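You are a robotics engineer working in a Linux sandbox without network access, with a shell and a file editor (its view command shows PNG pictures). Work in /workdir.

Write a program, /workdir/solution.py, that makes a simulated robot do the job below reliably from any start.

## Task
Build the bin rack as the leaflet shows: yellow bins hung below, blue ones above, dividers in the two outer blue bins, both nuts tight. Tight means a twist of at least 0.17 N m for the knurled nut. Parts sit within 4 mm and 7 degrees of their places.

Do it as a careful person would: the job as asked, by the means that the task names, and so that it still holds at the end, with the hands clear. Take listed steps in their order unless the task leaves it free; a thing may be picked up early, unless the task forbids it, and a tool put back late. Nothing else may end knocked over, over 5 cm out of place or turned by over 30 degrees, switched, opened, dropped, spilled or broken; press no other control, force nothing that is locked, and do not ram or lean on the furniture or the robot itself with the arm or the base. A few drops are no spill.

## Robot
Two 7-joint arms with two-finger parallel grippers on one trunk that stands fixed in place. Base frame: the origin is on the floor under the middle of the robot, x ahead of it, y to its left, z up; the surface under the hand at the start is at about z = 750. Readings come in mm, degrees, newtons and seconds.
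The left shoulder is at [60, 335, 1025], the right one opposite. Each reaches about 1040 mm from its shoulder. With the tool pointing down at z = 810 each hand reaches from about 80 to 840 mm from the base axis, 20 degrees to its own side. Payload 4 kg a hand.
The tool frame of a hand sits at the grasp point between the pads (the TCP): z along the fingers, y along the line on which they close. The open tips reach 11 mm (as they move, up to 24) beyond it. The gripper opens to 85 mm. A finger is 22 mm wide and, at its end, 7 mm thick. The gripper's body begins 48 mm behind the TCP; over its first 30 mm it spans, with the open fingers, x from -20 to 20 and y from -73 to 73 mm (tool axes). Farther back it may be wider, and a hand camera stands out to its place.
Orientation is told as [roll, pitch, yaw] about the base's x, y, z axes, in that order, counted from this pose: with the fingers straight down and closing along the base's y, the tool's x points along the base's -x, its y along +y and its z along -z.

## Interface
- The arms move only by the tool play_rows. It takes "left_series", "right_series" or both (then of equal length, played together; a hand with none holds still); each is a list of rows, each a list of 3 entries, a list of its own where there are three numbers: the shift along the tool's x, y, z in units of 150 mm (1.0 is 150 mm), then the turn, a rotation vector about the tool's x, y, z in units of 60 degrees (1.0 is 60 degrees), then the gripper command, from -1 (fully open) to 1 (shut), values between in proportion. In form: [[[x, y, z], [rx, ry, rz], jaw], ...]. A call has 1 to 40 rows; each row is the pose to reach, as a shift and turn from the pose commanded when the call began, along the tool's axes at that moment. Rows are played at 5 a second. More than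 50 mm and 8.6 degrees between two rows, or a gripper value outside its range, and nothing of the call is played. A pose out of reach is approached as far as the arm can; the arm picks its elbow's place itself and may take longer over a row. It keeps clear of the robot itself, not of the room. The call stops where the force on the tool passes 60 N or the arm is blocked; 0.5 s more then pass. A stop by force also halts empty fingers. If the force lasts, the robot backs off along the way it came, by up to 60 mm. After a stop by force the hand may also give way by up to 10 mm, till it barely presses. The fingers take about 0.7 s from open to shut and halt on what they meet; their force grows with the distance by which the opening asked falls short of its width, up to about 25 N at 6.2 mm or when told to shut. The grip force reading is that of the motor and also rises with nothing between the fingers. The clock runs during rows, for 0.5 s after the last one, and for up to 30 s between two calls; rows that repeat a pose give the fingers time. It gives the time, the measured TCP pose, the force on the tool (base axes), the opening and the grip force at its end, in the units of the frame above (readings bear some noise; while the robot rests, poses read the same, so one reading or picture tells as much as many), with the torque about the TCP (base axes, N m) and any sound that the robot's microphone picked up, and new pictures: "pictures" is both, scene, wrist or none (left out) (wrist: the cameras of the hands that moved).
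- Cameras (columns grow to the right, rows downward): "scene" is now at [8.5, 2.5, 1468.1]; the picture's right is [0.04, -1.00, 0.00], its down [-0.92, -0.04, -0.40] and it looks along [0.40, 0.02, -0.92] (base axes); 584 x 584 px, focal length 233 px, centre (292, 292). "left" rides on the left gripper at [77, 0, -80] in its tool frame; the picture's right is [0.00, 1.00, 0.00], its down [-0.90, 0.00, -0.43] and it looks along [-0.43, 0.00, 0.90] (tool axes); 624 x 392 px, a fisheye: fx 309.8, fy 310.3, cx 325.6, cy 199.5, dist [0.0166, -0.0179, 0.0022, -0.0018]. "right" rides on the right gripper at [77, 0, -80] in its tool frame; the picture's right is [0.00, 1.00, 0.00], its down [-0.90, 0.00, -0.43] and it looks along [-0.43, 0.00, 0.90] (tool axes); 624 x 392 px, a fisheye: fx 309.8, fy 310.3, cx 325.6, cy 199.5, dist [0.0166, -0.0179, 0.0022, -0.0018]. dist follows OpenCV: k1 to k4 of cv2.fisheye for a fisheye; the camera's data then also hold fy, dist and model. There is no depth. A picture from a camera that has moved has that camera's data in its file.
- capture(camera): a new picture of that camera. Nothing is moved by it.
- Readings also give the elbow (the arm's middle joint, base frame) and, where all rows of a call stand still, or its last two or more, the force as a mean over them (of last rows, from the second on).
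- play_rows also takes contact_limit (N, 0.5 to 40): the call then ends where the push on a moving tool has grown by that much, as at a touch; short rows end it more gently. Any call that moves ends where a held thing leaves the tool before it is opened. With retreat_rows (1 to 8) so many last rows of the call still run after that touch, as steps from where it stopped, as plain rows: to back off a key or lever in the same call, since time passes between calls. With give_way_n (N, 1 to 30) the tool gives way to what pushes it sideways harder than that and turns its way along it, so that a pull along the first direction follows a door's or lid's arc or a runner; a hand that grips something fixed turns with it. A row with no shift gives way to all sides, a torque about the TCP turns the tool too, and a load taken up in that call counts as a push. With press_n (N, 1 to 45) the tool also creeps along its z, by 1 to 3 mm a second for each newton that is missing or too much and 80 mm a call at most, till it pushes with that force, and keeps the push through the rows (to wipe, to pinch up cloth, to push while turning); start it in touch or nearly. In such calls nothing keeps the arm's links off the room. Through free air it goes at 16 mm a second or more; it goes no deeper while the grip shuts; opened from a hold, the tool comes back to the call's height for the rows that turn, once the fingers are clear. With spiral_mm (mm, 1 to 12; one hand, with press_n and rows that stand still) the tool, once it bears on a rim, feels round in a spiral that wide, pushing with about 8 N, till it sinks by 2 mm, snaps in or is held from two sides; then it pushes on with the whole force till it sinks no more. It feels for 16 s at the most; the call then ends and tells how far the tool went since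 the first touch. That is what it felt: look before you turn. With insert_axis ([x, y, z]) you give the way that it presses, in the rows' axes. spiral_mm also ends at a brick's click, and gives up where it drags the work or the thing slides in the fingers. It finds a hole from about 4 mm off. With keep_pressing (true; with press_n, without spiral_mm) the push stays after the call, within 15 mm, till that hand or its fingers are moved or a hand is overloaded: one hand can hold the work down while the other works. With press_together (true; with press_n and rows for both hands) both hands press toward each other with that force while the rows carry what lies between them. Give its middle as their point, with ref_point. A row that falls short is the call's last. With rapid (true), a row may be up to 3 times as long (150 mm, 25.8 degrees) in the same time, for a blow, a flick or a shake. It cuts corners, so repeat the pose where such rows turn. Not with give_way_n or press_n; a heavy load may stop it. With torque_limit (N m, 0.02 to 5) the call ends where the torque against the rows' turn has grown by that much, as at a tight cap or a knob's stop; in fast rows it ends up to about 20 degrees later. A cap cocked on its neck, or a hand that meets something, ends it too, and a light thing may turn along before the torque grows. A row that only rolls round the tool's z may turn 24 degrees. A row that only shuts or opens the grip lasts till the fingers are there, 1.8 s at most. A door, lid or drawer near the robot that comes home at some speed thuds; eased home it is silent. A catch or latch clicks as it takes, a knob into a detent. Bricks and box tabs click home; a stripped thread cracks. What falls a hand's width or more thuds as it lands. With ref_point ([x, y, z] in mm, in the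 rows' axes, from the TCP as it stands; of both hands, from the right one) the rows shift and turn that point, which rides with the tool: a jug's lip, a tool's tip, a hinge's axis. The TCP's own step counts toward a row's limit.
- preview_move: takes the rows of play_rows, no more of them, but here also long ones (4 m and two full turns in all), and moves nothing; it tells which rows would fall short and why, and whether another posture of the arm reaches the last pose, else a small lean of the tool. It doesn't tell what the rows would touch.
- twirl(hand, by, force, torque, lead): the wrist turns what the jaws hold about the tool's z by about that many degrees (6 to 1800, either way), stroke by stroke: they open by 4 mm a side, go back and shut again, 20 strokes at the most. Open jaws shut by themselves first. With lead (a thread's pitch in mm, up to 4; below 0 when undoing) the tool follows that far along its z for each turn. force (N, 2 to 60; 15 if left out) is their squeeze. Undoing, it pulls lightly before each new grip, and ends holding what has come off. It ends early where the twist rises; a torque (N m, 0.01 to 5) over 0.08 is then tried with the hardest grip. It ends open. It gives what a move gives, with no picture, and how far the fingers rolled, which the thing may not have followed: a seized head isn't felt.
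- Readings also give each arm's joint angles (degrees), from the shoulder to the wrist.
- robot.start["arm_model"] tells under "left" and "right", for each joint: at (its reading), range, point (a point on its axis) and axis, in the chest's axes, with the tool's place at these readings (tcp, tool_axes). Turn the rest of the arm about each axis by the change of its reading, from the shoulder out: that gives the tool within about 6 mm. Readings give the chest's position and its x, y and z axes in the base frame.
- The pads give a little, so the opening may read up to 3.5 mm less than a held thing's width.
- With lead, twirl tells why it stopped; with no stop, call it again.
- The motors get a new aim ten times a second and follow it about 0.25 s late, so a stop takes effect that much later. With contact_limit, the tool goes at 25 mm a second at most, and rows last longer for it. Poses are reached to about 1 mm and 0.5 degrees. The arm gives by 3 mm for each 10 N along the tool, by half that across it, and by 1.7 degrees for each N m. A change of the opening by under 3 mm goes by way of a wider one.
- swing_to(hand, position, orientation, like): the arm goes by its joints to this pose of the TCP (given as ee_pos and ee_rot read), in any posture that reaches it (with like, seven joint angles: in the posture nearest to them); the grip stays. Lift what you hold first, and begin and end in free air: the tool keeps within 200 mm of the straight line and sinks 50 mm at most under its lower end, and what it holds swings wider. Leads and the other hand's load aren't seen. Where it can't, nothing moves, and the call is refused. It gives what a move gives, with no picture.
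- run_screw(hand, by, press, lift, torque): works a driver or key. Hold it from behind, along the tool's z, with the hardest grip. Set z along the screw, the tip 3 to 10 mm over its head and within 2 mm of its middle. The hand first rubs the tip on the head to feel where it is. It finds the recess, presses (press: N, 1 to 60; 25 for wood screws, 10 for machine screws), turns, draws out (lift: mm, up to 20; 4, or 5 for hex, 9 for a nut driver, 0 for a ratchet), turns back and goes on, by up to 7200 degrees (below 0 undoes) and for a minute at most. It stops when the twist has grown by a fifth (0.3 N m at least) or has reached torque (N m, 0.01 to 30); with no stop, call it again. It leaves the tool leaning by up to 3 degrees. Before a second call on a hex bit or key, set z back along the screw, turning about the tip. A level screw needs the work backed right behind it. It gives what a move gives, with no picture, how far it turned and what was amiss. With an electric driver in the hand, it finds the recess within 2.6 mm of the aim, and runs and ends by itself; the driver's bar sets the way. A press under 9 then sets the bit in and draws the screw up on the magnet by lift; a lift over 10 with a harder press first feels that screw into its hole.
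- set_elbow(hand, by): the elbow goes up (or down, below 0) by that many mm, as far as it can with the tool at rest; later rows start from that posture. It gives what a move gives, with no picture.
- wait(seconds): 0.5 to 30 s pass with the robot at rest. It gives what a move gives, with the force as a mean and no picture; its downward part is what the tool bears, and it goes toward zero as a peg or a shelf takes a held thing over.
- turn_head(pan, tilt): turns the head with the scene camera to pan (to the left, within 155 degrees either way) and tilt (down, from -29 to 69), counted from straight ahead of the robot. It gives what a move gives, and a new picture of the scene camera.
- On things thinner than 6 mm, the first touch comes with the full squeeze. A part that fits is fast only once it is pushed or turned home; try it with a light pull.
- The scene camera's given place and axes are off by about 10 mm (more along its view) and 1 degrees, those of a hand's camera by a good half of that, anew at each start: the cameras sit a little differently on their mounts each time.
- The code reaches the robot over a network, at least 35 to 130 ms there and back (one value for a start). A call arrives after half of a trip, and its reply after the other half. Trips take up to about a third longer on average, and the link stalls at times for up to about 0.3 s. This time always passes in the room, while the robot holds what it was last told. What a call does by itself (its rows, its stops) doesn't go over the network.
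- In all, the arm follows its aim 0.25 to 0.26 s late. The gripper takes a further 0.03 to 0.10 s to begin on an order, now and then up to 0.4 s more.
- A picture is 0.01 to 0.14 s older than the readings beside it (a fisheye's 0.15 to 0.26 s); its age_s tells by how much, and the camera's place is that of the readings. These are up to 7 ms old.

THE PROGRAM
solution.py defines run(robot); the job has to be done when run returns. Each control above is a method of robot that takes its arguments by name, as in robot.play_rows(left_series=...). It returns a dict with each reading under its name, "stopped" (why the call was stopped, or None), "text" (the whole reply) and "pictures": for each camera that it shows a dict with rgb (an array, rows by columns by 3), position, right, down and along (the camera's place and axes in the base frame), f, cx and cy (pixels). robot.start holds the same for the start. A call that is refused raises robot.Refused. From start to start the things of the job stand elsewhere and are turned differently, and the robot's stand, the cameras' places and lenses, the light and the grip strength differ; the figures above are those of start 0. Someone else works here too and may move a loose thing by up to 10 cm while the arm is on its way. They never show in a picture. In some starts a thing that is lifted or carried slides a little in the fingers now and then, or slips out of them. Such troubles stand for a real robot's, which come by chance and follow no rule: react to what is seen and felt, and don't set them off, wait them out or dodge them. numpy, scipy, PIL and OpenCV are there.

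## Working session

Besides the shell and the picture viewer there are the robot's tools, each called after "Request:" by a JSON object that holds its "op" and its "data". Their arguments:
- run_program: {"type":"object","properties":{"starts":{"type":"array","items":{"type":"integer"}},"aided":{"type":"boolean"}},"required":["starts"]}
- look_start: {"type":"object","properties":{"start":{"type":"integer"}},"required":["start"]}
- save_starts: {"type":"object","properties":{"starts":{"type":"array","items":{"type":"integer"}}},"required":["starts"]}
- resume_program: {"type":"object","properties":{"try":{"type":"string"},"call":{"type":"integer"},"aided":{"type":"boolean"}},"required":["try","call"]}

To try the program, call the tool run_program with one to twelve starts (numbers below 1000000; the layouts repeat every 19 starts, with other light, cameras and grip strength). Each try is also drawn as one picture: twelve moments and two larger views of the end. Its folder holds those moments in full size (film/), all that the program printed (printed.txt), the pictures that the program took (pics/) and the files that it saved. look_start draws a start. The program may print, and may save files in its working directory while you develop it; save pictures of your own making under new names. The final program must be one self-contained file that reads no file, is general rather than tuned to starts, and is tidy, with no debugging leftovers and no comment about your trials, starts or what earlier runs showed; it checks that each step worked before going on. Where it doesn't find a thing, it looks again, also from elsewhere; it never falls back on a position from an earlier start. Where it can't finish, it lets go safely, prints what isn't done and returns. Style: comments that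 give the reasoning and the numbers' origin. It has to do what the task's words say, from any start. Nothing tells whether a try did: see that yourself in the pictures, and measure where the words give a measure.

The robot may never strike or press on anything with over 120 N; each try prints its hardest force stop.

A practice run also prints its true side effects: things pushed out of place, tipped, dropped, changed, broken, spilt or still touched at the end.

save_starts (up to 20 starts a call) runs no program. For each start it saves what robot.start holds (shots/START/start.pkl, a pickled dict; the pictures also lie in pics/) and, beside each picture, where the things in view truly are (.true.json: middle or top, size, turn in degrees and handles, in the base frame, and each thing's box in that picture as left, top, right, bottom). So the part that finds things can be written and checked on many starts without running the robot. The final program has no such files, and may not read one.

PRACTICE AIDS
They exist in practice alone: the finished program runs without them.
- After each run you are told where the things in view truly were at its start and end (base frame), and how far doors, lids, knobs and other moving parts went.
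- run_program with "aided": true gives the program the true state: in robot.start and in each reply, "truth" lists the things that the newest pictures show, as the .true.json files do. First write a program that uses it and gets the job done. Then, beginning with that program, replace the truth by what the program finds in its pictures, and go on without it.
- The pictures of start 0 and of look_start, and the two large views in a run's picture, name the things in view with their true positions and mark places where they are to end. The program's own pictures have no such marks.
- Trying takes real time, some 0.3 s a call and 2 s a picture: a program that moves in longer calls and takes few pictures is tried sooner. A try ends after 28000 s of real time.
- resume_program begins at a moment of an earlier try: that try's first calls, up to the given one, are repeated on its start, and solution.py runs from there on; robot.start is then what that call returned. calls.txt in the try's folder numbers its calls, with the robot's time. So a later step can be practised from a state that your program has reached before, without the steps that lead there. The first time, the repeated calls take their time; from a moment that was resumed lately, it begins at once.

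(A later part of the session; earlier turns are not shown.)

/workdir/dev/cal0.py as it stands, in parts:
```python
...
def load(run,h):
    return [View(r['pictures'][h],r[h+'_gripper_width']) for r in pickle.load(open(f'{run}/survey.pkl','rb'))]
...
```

Request:
{"op": "run_program", "data": {"starts": [10,11,12,13,14,15,16,17,18]}}

```text
start 10: the program ran to its end; ended at 54 s after 30 calls; force stops 0; side effects: none; picture: runs/010_start10/film.png
truly, at the start (base frame, mm): rack foot middle [659.0, 31.0, 830.0], turned -93.0 degrees; bin rail middle [607.0, -248.0, 779.0], turned 1.0 degrees; small bin middle [476.0, 433.0, 778.0], turned -5.0 degrees; small bin middle [598.0, 339.0, 778.0], turned -89.0 degrees; small bin middle [599.0, 263.0, 778.0], turned -89.0 degrees; small bin middle [710.0, 341.0, 778.0], turned -89.0 degrees; spacer sleeve middle [524.0, 61.0, 768.0], turned -101.0 degrees; bin divider middle [694.0, 265.0, 782.0], turned -89.0 degrees; bin rail middle [609.0, -296.0, 779.0], turned 1.0 degrees; small bin middle [486.0, 337.0, 778.0], turned -89.0 degrees; small bin middle [487.0, 261.0, 778.0], turned -89.0 degrees; small bin middle [596.0, 415.0, 778.0], turned -89.0 degrees; small bin middle [708.0, 417.0, 778.0], turned -89.0 degrees; spacer sleeve middle [761.0, -113.0, 768.0], turned 169.0 degrees; bin divider middle [739.0, 265.0, 782.0], turned -89.0 degrees; header sign middle [561.0, -405.0, 780.0], turned -156.0 degrees
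truly, at the end (base frame, mm): rack foot middle [659.0, 31.0, 830.0], turned -93.0 degrees; bin rail middle [607.0, -248.0, 779.0], turned 1.0 degrees; small bin middle [476.0, 433.0, 778.0], turned -5.0 degrees; small bin middle [598.0, 339.0, 778.0], turned -89.0 degrees; small bin middle [599.0, 263.0, 778.0], turned -89.0 degrees; small bin middle [710.0, 341.0, 778.0], turned -89.0 degrees; spacer sleeve middle [524.0, 61.0, 768.0], turned -101.0 degrees; bin divider middle [694.0, 265.0, 782.0], turned -89.0 degrees; bin rail middle [609.0, -296.0, 779.0], turned 1.0 degrees; small bin middle [486.0, 337.0, 778.0], turned -89.0 degrees; small bin middle [487.0, 261.0, 778.0], turned -89.0 degrees; small bin middle [596.0, 415.0, 778.0], turned -89.0 degrees; small bin middle [708.0, 417.0, 778.0], turned -89.0 degrees; spacer sleeve middle [761.0, -113.0, 768.0], turned 169.0 degrees; bin divider middle [739.0, 265.0, 782.0], turned -89.0 degrees; header sign middle [561.0, -405.0, 780.0], turned -156.0 degrees

start 11: the program ran to its end; ended at 54 s after 30 calls; force stops 0; side effects: none; picture: runs/010_start11/film.png
truly, at the start (base frame, mm): rack foot middle [632.0, -54.0, 830.0], turned 14.0 degrees; bin rail middle [658.0, -345.0, 779.0], turned 0.0 degrees; small bin middle [524.0, 284.0, 778.0], turned 110.0 degrees; small bin middle [646.0, 193.0, 778.0], turned -88.0 degrees; small bin middle [650.0, 117.0, 778.0], turned -88.0 degrees; small bin middle [758.0, 198.0, 778.0], turned -88.0 degrees; spacer sleeve middle [554.0, -391.0, 776.0], turned 1.0 degrees; bin divider middle [745.0, 121.0, 782.0], turned -88.0 degrees; bin rail middle [738.0, -426.0, 779.0], turned -3.0 degrees; small bin middle [534.0, 189.0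, 778.0], turned -88.0 degrees; small bin middle [538.0, 113.0, 778.0], turned -88.0 degrees; small bin middle [667.0, 288.0, 778.0], turned -176.0 degrees; small bin middle [755.0, 274.0, 778.0], turned -88.0 degrees; spacer sleeve middle [707.0, -477.0, 768.0], turned -173.0 degrees; bin divider middle [790.0, 123.0, 782.0], turned -88.0 degrees; header sign middle [642.0, -557.0, 776.0], turned 16.0 degrees
truly, at the end (base frame, mm): rack foot middle [632.0, -54.0, 830.0], turned 14.0 degrees; bin rail middle [658.0, -345.0, 779.0], turned 0.0 degrees; small bin middle [524.0, 284.0, 778.0], turned 110.0 degrees; small bin middle [646.0, 193.0, 778.0], turned -88.0 degrees; small bin middle [650.0, 117.0, 778.0], turned -88.0 degrees; small bin middle [758.0, 198.0, 778.0], turned -88.0 degrees; spacer sleeve middle [554.0, -391.0, 776.0], turned 1.0 degrees; bin divider middle [745.0, 121.0, 782.0], turned -88.0 degrees; bin rail middle [738.0, -426.0, 779.0], turned -3.0 degrees; small bin middle [534.0, 189.0, 778.0], turned -88.0 degrees; small bin middle [538.0, 113.0, 778.0], turned -88.0 degrees; small bin middle [667.0, 288.0, 778.0], turned -176.0 degrees; small bin middle [755.0, 274.0, 778.0], turned -88.0 degrees; spacer sleeve middle [707.0, -477.0, 768.0], turned -173.0 degrees; bin divider middle [790.0, 123.0, 782.0], turned -88.0 degrees; header sign middle [642.0, -557.0, 776.0], turned 16.0 degrees

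start 12: the program ran to its end; ended at 55 s after 30 calls; force stops 0; side effects: none; picture: runs/010_start12/film.png
truly, at the start (base frame, mm): rack foot middle [592.0, 23.0, 830.0], turned 141.0 degrees; bin rail middle [605.0, -265.0, 779.0], turned -4.0 degrees; small bin middle [523.0, 434.0, 778.0], turned 178.0 degrees; small bin middle [621.0, 344.0, 778.0], turned -87.0 degrees; small bin middle [632.0, 246.0, 778.0], turned 60.0 degrees; small bin middle [733.0, 350.0, 778.0], turned -87.0 degrees; spacer sleeve middle [558.0, -192.0, 776.0], turned -171.0 degrees; bin divider middle [720.0, 273.0, 782.0], turned -87.0 degrees; bin rail middle [602.0, -312.0, 779.0], turned -4.0 degrees; small bin middle [509.0, 338.0, 778.0], turned -87.0 degrees; small bin middle [513.0, 262.0, 778.0], turned -87.0 degrees; small bin middle [617.0, 420.0, 778.0], turned -87.0 degrees; small bin middle [729.0, 426.0, 778.0], turned -87.0 degrees; spacer sleeve middle [596.0, -202.0, 776.0], turned 139.0 degrees; bin divider middle [765.0, 275.0, 782.0], turned -87.0 degrees; header sign middle [591.0, -445.0, 780.0], turned 31.0 degrees
truly, at the end (base frame, mm): rack foot middle [592.0, 23.0, 830.0], turned 141.0 degrees; bin rail middle [605.0, -265.0, 779.0], turned -4.0 degrees; small bin middle [523.0, 434.0, 778.0], turned 178.0 degrees; small bin middle [621.0, 344.0, 778.0], turned -87.0 degrees; small bin middle [632.0, 246.0, 778.0], turned 60.0 degrees; small bin middle [733.0, 350.0, 778.0], turned -87.0 degrees; spacer sleeve middle [558.0, -192.0, 776.0], turned -171.0 degrees; bin divider middle [720.0, 273.0, 782.0], turned -87.0 degrees; bin rail middle [602.0, -312.0, 779.0], turned -4.0 degrees; small bin middle [509.0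, 338.0, 778.0], turned -87.0 degrees; small bin middle [513.0, 262.0, 778.0], turned -87.0 degrees; small bin middle [617.0, 420.0, 778.0], turned -87.0 degrees; small bin middle [729.0, 426.0, 778.0], turned -87.0 degrees; spacer sleeve middle [596.0, -202.0, 776.0], turned 139.0 degrees; bin divider middle [765.0, 275.0, 782.0], turned -87.0 degrees; header sign middle [591.0, -445.0, 780.0], turned 31.0 degrees

start 13: the program ran to its end; ended at 54 s after 30 calls; force stops 0; side effects: none; picture: runs/010_start13/film.png
truly, at the start (base frame, mm): rack foot middle [617.0, -14.0, 830.0], turned -86.0 degrees; bin rail middle [540.0, -327.0, 779.0], turned 0.0 degrees; small bin middle [413.0, 417.0, 777.0], turned 35.0 degrees; small bin middle [564.0, 303.0, 778.0], turned -87.0 degrees; small bin middle [568.0, 227.0, 778.0], turned -87.0 degrees; small bin middle [676.0, 309.0, 778.0], turned -87.0 degrees; spacer sleeve middle [509.0, -18.0, 768.0], turned -136.0 degrees; bin divider middle [663.0, 232.0, 782.0], turned -87.0 degrees; bin rail middle [539.0, -375.0, 779.0], turned 0.0 degrees; small bin middle [452.0, 297.0, 778.0], turned -87.0 degrees; small bin middle [456.0, 221.0, 778.0], turned -87.0 degrees; small bin middle [560.0, 379.0, 778.0], turned -87.0 degrees; small bin middle [672.0, 385.0, 778.0], turned -87.0 degrees; spacer sleeve middle [385.0, -259.0, 776.0], turned -60.0 degrees; bin divider middle [708.0, 234.0, 782.0], turned -87.0 degrees; header sign middle [539.0, -423.0, 784.0], turned 0.0 degrees
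truly, at the end (base frame, mm): rack foot middle [617.0, -14.0, 830.0], turned -86.0 degrees; bin rail middle [540.0, -327.0, 779.0], turned 0.0 degrees; small bin middle [413.0, 417.0, 777.0], turned 35.0 degrees; small bin middle [564.0, 303.0, 778.0], turned -87.0 degrees; small bin middle [568.0, 227.0, 778.0], turned -87.0 degrees; small bin middle [676.0, 309.0, 778.0], turned -87.0 degrees; spacer sleeve middle [509.0, -18.0, 768.0], turned -136.0 degrees; bin divider middle [663.0, 232.0, 782.0], turned -87.0 degrees; bin rail middle [539.0, -375.0, 779.0], turned 0.0 degrees; small bin middle [452.0, 297.0, 778.0], turned -87.0 degrees; small bin middle [456.0, 221.0, 778.0], turned -87.0 degrees; small bin middle [560.0, 379.0, 778.0], turned -87.0 degrees; small bin middle [672.0, 385.0, 778.0], turned -87.0 degrees; spacer sleeve middle [385.0, -259.0, 776.0], turned -60.0 degrees; bin divider middle [708.0, 234.0, 782.0], turned -87.0 degrees; header sign middle [539.0, -423.0, 784.0], turned 0.0 degrees

start 14: the program ran to its end; ended at 53 s after 30 calls; force stops 0; side effects: none; picture: runs/010_start14/film.png
truly, at the start (base frame, mm): rack foot middle [542.0, 24.0, 830.0], turned -85.0 degrees; bin rail middle [417.0, -81.0, 776.0], turned -88.0 degrees; small bin middle [423.0, 508.0, 770.0], turned 88.0 degrees; small bin middle [518.0, 338.0, 778.0], turned -91.0 degrees; small bin middle [517.0, 262.0, 778.0], turned -91.0 degrees; small bin middle [630.0, 337.0, 778.0], turned -91.0 degrees; spacer sleeve middle [422.0, 113.0, 768.0], turned 109.0 degrees; bin divider middle [612.0, 261.0, 782.0], turned -91.0 degrees; bin rail middle [549.0, -452.0, 771.0], turned 19.0 degrees; small bin middle [359.0, 344.0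, 778.0], turned 93.0 degrees; small bin middle [405.0, 264.0, 778.0], turned -91.0 degrees; small bin middle [519.0, 414.0, 778.0], turned -91.0 degrees; small bin middle [631.0, 413.0, 778.0], turned -91.0 degrees; spacer sleeve middle [365.0, 80.0, 768.0], turned -121.0 degrees; bin divider middle [657.0, 260.0, 782.0], turned -91.0 degrees; header sign middle [508.0, -341.0, 784.0], turned 0.0 degrees
truly, at the end (base frame, mm): rack foot middle [542.0, 24.0, 830.0], turned -85.0 degrees; bin rail middle [417.0, -81.0, 776.0], turned -88.0 degrees; small bin middle [423.0, 508.0, 770.0], turned 88.0 degrees; small bin middle [518.0, 338.0, 778.0], turned -91.0 degrees; small bin middle [517.0, 262.0, 778.0], turned -91.0 degrees; small bin middle [630.0, 337.0, 778.0], turned -91.0 degrees; spacer sleeve middle [422.0, 113.0, 768.0], turned 109.0 degrees; bin divider middle [612.0, 261.0, 782.0], turned -91.0 degrees; bin rail middle [549.0, -452.0, 771.0], turned 19.0 degrees; small bin middle [359.0, 344.0, 778.0], turned 93.0 degrees; small bin middle [405.0, 264.0, 778.0], turned -91.0 degrees; small bin middle [519.0, 414.0, 778.0], turned -91.0 degrees; small bin middle [631.0, 413.0, 778.0], turned -91.0 degrees; spacer sleeve middle [365.0, 80.0, 768.0], turned -121.0 degrees; bin divider middle [657.0, 260.0, 782.0], turned -91.0 degrees; header sign middle [508.0, -341.0, 784.0], turned 0.0 degrees

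start 15: the program ran to its end; ended at 53 s after 30 calls; force stops 0; side effects: none; picture: runs/010_start15/film.png
truly, at the start (base frame, mm): rack foot middle [528.0, -76.0, 830.0], turned -93.0 degrees; bin rail middle [558.0, -345.0, 779.0], turned 0.0 degrees; small bin middle [415.0, 347.0, 778.0], turned 112.0 degrees; small bin middle [572.0, 235.0, 778.0], turned -92.0 degrees; small bin middle [569.0, 159.0, 778.0], turned -92.0 degrees; small bin middle [684.0, 231.0, 778.0], turned -92.0 degrees; spacer sleeve middle [618.0, -503.0, 768.0], turned -174.0 degrees; bin divider middle [664.0, 155.0, 782.0], turned -92.0 degrees; bin rail middle [558.0, -393.0, 779.0], turned 0.0 degrees; small bin middle [460.0, 240.0, 778.0], turned -92.0 degrees; small bin middle [457.0, 164.0, 778.0], turned -92.0 degrees; small bin middle [575.0, 311.0, 778.0], turned -92.0 degrees; small bin middle [687.0, 307.0, 778.0], turned -92.0 degrees; spacer sleeve middle [384.0, -8.0, 768.0], turned 168.0 degrees; bin divider middle [709.0, 154.0, 782.0], turned -92.0 degrees; header sign middle [558.0, -441.0, 784.0], turned 0.0 degrees
truly, at the end (base frame, mm): rack foot middle [528.0, -76.0, 830.0], turned -93.0 degrees; bin rail middle [558.0, -345.0, 779.0], turned 0.0 degrees; small bin middle [415.0, 347.0, 778.0], turned 112.0 degrees; small bin middle [572.0, 235.0, 778.0], turned -92.0 degrees; small bin middle [569.0, 159.0, 778.0], turned -92.0 degrees; small bin middle [684.0, 231.0, 778.0], turned -92.0 degrees; spacer sleeve middle [618.0, -503.0, 768.0], turned -174.0 degrees; bin divider middle [664.0, 155.0, 782.0], turned -92.0 degrees; bin rail middle [558.0, -393.0, 779.0], turned 0.0 degrees; small bin middle [460.0, 240.0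, 778.0], turned -92.0 degrees; small bin middle [457.0, 164.0, 778.0], turned -92.0 degrees; small bin middle [575.0, 311.0, 778.0], turned -92.0 degrees; small bin middle [687.0, 307.0, 778.0], turned -92.0 degrees; spacer sleeve middle [384.0, -8.0, 768.0], turned 168.0 degrees; bin divider middle [709.0, 154.0, 782.0], turned -92.0 degrees; header sign middle [558.0, -441.0, 784.0], turned 0.0 degrees

start 16: the program ran to its end; ended at 54 s after 30 calls; force stops 0; side effects: none; picture: runs/010_start16/film.png
truly, at the start (base frame, mm): rack foot middle [532.0, -76.0, 830.0], turned -89.0 degrees; bin rail middle [511.0, -353.0, 779.0], turned 0.0 degrees; small bin middle [368.0, 406.0, 770.0], turned 40.0 degrees; small bin middle [523.0, 226.0, 778.0], turned -92.0 degrees; small bin middle [520.0, 150.0, 778.0], turned -92.0 degrees; small bin middle [635.0, 222.0, 778.0], turned -92.0 degrees; spacer sleeve middle [662.0, -315.0, 776.0], turned -144.0 degrees; bin divider middle [615.0, 147.0, 782.0], turned -92.0 degrees; bin rail middle [511.0, -401.0, 779.0], turned 0.0 degrees; small bin middle [411.0, 229.0, 778.0], turned -92.0 degrees; small bin middle [408.0, 153.0, 778.0], turned -92.0 degrees; small bin middle [525.0, 301.0, 778.0], turned -92.0 degrees; small bin middle [637.0, 298.0, 778.0], turned -92.0 degrees; spacer sleeve middle [433.0, -135.0, 768.0], turned 11.0 degrees; bin divider middle [660.0, 145.0, 782.0], turned -92.0 degrees; header sign middle [462.0, -511.0, 781.0], turned 150.0 degrees
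truly, at the end (base frame, mm): rack foot middle [532.0, -76.0, 830.0], turned -89.0 degrees; bin rail middle [511.0, -353.0, 779.0], turned 0.0 degrees; small bin middle [368.0, 406.0, 770.0], turned 40.0 degrees; small bin middle [523.0, 226.0, 778.0], turned -92.0 degrees; small bin middle [520.0, 150.0, 778.0], turned -92.0 degrees; small bin middle [635.0, 222.0, 778.0], turned -92.0 degrees; spacer sleeve middle [662.0, -315.0, 776.0], turned -144.0 degrees; bin divider middle [615.0, 147.0, 782.0], turned -92.0 degrees; bin rail middle [511.0, -401.0, 779.0], turned 0.0 degrees; small bin middle [411.0, 229.0, 778.0], turned -92.0 degrees; small bin middle [408.0, 153.0, 778.0], turned -92.0 degrees; small bin middle [525.0, 301.0, 778.0], turned -92.0 degrees; small bin middle [637.0, 298.0, 778.0], turned -92.0 degrees; spacer sleeve middle [433.0, -135.0, 768.0], turned 11.0 degrees; bin divider middle [660.0, 145.0, 782.0], turned -92.0 degrees; header sign middle [462.0, -511.0, 781.0], turned 150.0 degrees

start 17: the program ran to its end; ended at 55 s after 30 calls; force stops 0; side effects: none; picture: runs/010_start17/film.png
truly, at the start (base frame, mm): rack foot middle [558.0, -11.0, 830.0], turned 3.0 degrees; bin rail middle [558.0, -345.0, 779.0], turned 0.0 degrees; small bin middle [437.0, 391.0, 775.0], turned 97.0 degrees; small bin middle [541.0, 259.0, 778.0], turned -89.0 degrees; small bin middle [542.0, 183.0, 778.0], turned -89.0 degrees; small bin middle [653.0, 260.0, 778.0], turned -89.0 degrees; spacer sleeve middle [502.0, -207.0, 768.0], turned 140.0 degrees; bin divider middle [637.0, 184.0, 782.0], turned -89.0 degrees; bin rail middle [558.0, -393.0, 779.0], turned 0.0 degrees; small bin middle [429.0, 258.0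, 778.0], turned -89.0 degrees; small bin middle [430.0, 182.0, 778.0], turned -89.0 degrees; small bin middle [540.0, 335.0, 778.0], turned -89.0 degrees; small bin middle [652.0, 336.0, 778.0], turned -89.0 degrees; spacer sleeve middle [639.0, -230.0, 768.0], turned 56.0 degrees; bin divider middle [682.0, 185.0, 782.0], turned -89.0 degrees; header sign middle [558.0, -441.0, 784.0], turned 0.0 degrees
truly, at the end (base frame, mm): rack foot middle [558.0, -11.0, 830.0], turned 3.0 degrees; bin rail middle [558.0, -345.0, 779.0], turned 0.0 degrees; small bin middle [437.0, 391.0, 775.0], turned 97.0 degrees; small bin middle [541.0, 259.0, 778.0], turned -89.0 degrees; small bin middle [542.0, 183.0, 778.0], turned -89.0 degrees; small bin middle [653.0, 260.0, 778.0], turned -89.0 degrees; spacer sleeve middle [502.0, -207.0, 768.0], turned 140.0 degrees; bin divider middle [637.0, 184.0, 782.0], turned -89.0 degrees; bin rail middle [558.0, -393.0, 779.0], turned 0.0 degrees; small bin middle [429.0, 258.0, 778.0], turned -89.0 degrees; small bin middle [430.0, 182.0, 778.0], turned -89.0 degrees; small bin middle [540.0, 335.0, 778.0], turned -89.0 degrees; small bin middle [652.0, 336.0, 778.0], turned -89.0 degrees; spacer sleeve middle [639.0, -230.0, 768.0], turned 56.0 degrees; bin divider middle [682.0, 185.0, 782.0], turned -89.0 degrees; header sign middle [558.0, -441.0, 784.0], turned 0.0 degrees

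start 18: the program ran to its end; ended at 55 s after 30 calls; force stops 0; side effects: none; picture: runs/010_start18/film.png
truly, at the start (base frame, mm): rack foot middle [577.0, 70.0, 830.0], turned 0.0 degrees; bin rail middle [603.0, -304.0, 779.0], turned 6.0 degrees; small bin middle [426.0, 447.0, 770.0], turned -94.0 degrees; small bin middle [541.0, 281.0, 778.0], turned -90.0 degrees; small bin middle [542.0, 205.0, 778.0], turned -90.0 degrees; small bin middle [653.0, 282.0, 778.0], turned -90.0 degrees; spacer sleeve middle [415.0, -387.0, 776.0], turned 70.0 degrees; bin divider middle [637.0, 206.0, 782.0], turned -90.0 degrees; bin rail middle [544.0, -351.0, 779.0], turned 1.0 degrees; small bin middle [429.0, 280.0, 778.0], turned -90.0 degrees; small bin middle [430.0, 204.0, 778.0], turned -90.0 degrees; small bin middle [541.0, 357.0, 778.0], turned -90.0 degrees; small bin middle [653.0, 358.0, 778.0], turned -90.0 degrees; spacer sleeve middle [652.0, -118.0, 768.0], turned 143.0 degrees; bin divider middle [682.0, 206.0, 782.0], turned -90.0 degrees; header sign middle [606.0, -440.0, 760.0], turned -172.0 degrees
truly, at the end (base frame, mm): rack foot middle [577.0, 70.0, 830.0], turned 0.0 degrees; bin rail middle [603.0, -304.0, 779.0], turned 6.0 degrees; small bin middle [426.0, 447.0, 770.0], turned -94.0 degrees; small bin middle [541.0, 281.0, 778.0], turned -90.0 degrees; small bin middle [542.0, 205.0, 778.0], turned -90.0 degrees; small bin middle [653.0, 282.0, 778.0], turned -90.0 degrees; spacer sleeve middle [415.0, -387.0, 776.0], turned 70.0 degrees; bin divider middle [637.0, 206.0, 782.0], turned -90.0 degrees; bin rail middle [544.0, -351.0, 779.0], turned 1.0 degrees; small bin middle [429.0, 280.0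, 778.0], turned -90.0 degrees; small bin middle [430.0, 204.0, 778.0], turned -90.0 degrees; small bin middle [541.0, 357.0, 778.0], turned -90.0 degrees; small bin middle [653.0, 358.0, 778.0], turned -90.0 degrees; spacer sleeve middle [652.0, -118.0, 768.0], turned 143.0 degrees; bin divider middle [682.0, 206.0, 782.0], turned -90.0 degrees; header sign middle [606.0, -440.0, 760.0], turned -172.0 degrees
```

```bash
cd /workdir; cat runs/010_start1[05]/log.txt; mkdir -p surv; for d in runs/009_* runs/010_*; do cp $d/survey.pkl surv/${d##*start}.pkl; done; python - <<'E'
import pickle,cv2,numpy as np
ims=[]
for st in range(19):
    S=pickle.load(open(f'surv/{st}.pkl','rb'))
    row=[]
    for r in (S[0],S[2],S[5],S[7],S[9]):
        im=r['pictures']['right']['rgb']; hsv=cv2.cvtColor(im,cv2.COLOR_RGB2HSV)
        m=((hsv[...,0]<6)|(hsv[...,0]>172))&(hsv[...,1]>140)&(hsv[...,2]>70)
        n,l,s,c=cv2.connectedComponentsWithStats(m.astype('u1'))
        for i in range(1,n):
            if 130<s[i,4]<900 and s[i,2]<36 and s[i,3]<36 and s[i,4]>0.55*s[i,2]*s[i,3] and 12<c[i][1]<380:
                row.append(cv2.resize(cv2.getRectSubPix(im,(32,32),tuple(map(float,c[i]))),None,fx=2.5,fy=2.5,interpolation=cv2.INTER_CUBIC)[...,::-1])
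    row=(row+[np.zeros((80,80,3),'u1')]*8)[:8]; r=np.hstack(row).copy(); cv2.putText(r,str(st),(0,14),0,0.5,(0,255,255),1); ims.append(r)
ims.append(ims[0]*0)
cv2.imwrite('tmp/a.png',np.hstack([np.vstack(ims[:10]),np.vstack(ims[10:])]))
E
```

```text
[-0.5 -1.2 -0.3] [-0.14 -0.18  0.18] [ 0.4  0.6 -0.3] [ 0.23  0.22 -0.22] [ 0.2 -0.6  0.9] [ 0.27  0.13 -0.12] [-1.1  0.3 -0.6] [-0.27 -0.35 -0.12] 
[ 0.8 -0.2 -0.4] [0.17 0.15 0.04] [-0.5  0.2 -0.1] [0.17 0.15 0.14] [0.7 0.2 0.1] [ 0.2  -0.36 -0.36] [-0.1  0.4  0.1] [-0.37  0.22  0.14] 
[ 0.5  0.1 -0.3] [-0.03  0.36 -0.15] [0.1 0.1 1. ] [-0.05 -0.09 -0.15] [-0.   0.2 -0.5] [-0.05 -0.09 -0.15] [-0.1 -1.1 -0.3] [-0.05 -0.09  0.35] 
[-0.   0.2  0.6] [ 0.3  -0.09 -0.05] [-0.1  0.3  0.5] [-0.21  0.49 -0.15] [-0.  -0.3 -0.1] [ 0.21 -0.29  0.25] [ 0.1 -0.2  0.2] [-0.21  0.19 -0.25] 
[-0.5  0.9  0. ] [-0.22  0.   -0.12] [-0.6 -0.1 -0.1] [0.31 0.04 0.38] [ 0.7 -1.  -0.2] [-0.22  0.   -0.12] [-0.6  0.6  0.1] [ 0.31  0.04 -0.12] 
[-0.2  0.6  0.3] [ 0.19  0.05 -0.26] [-0.  -0.4 -0.5] [ 0.1   0.02 -0.16] [-0.  -0.2  0.2] [-0.34  0.12  0.34] [ 0.1  0.6 -0.5] [ 0.1   0.02 -0.26] 
[-0.8  2.3  0.2] [-0.18 -0.13  0.35] [ 0.2 -1.3  0. ] [-0.13  0.18 -0.15] [0.2 0.5 0.5] [ 0.39 -0.32 -0.15] [-0.1 -0.1 -0.2] [-0.13  0.18  0.35] 
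[-0.8 -1.2 -0.8] [ 0.01 -0.5   0.05] [ 1.2  0.5 -0.4] [0.09 0.3  0.05] [-0.2  0.7  0.5] [ 0.11 -0.2   0.05] [-0.3 -0.6 -0.2] [ 0.11 -0.2   0.05] 
```

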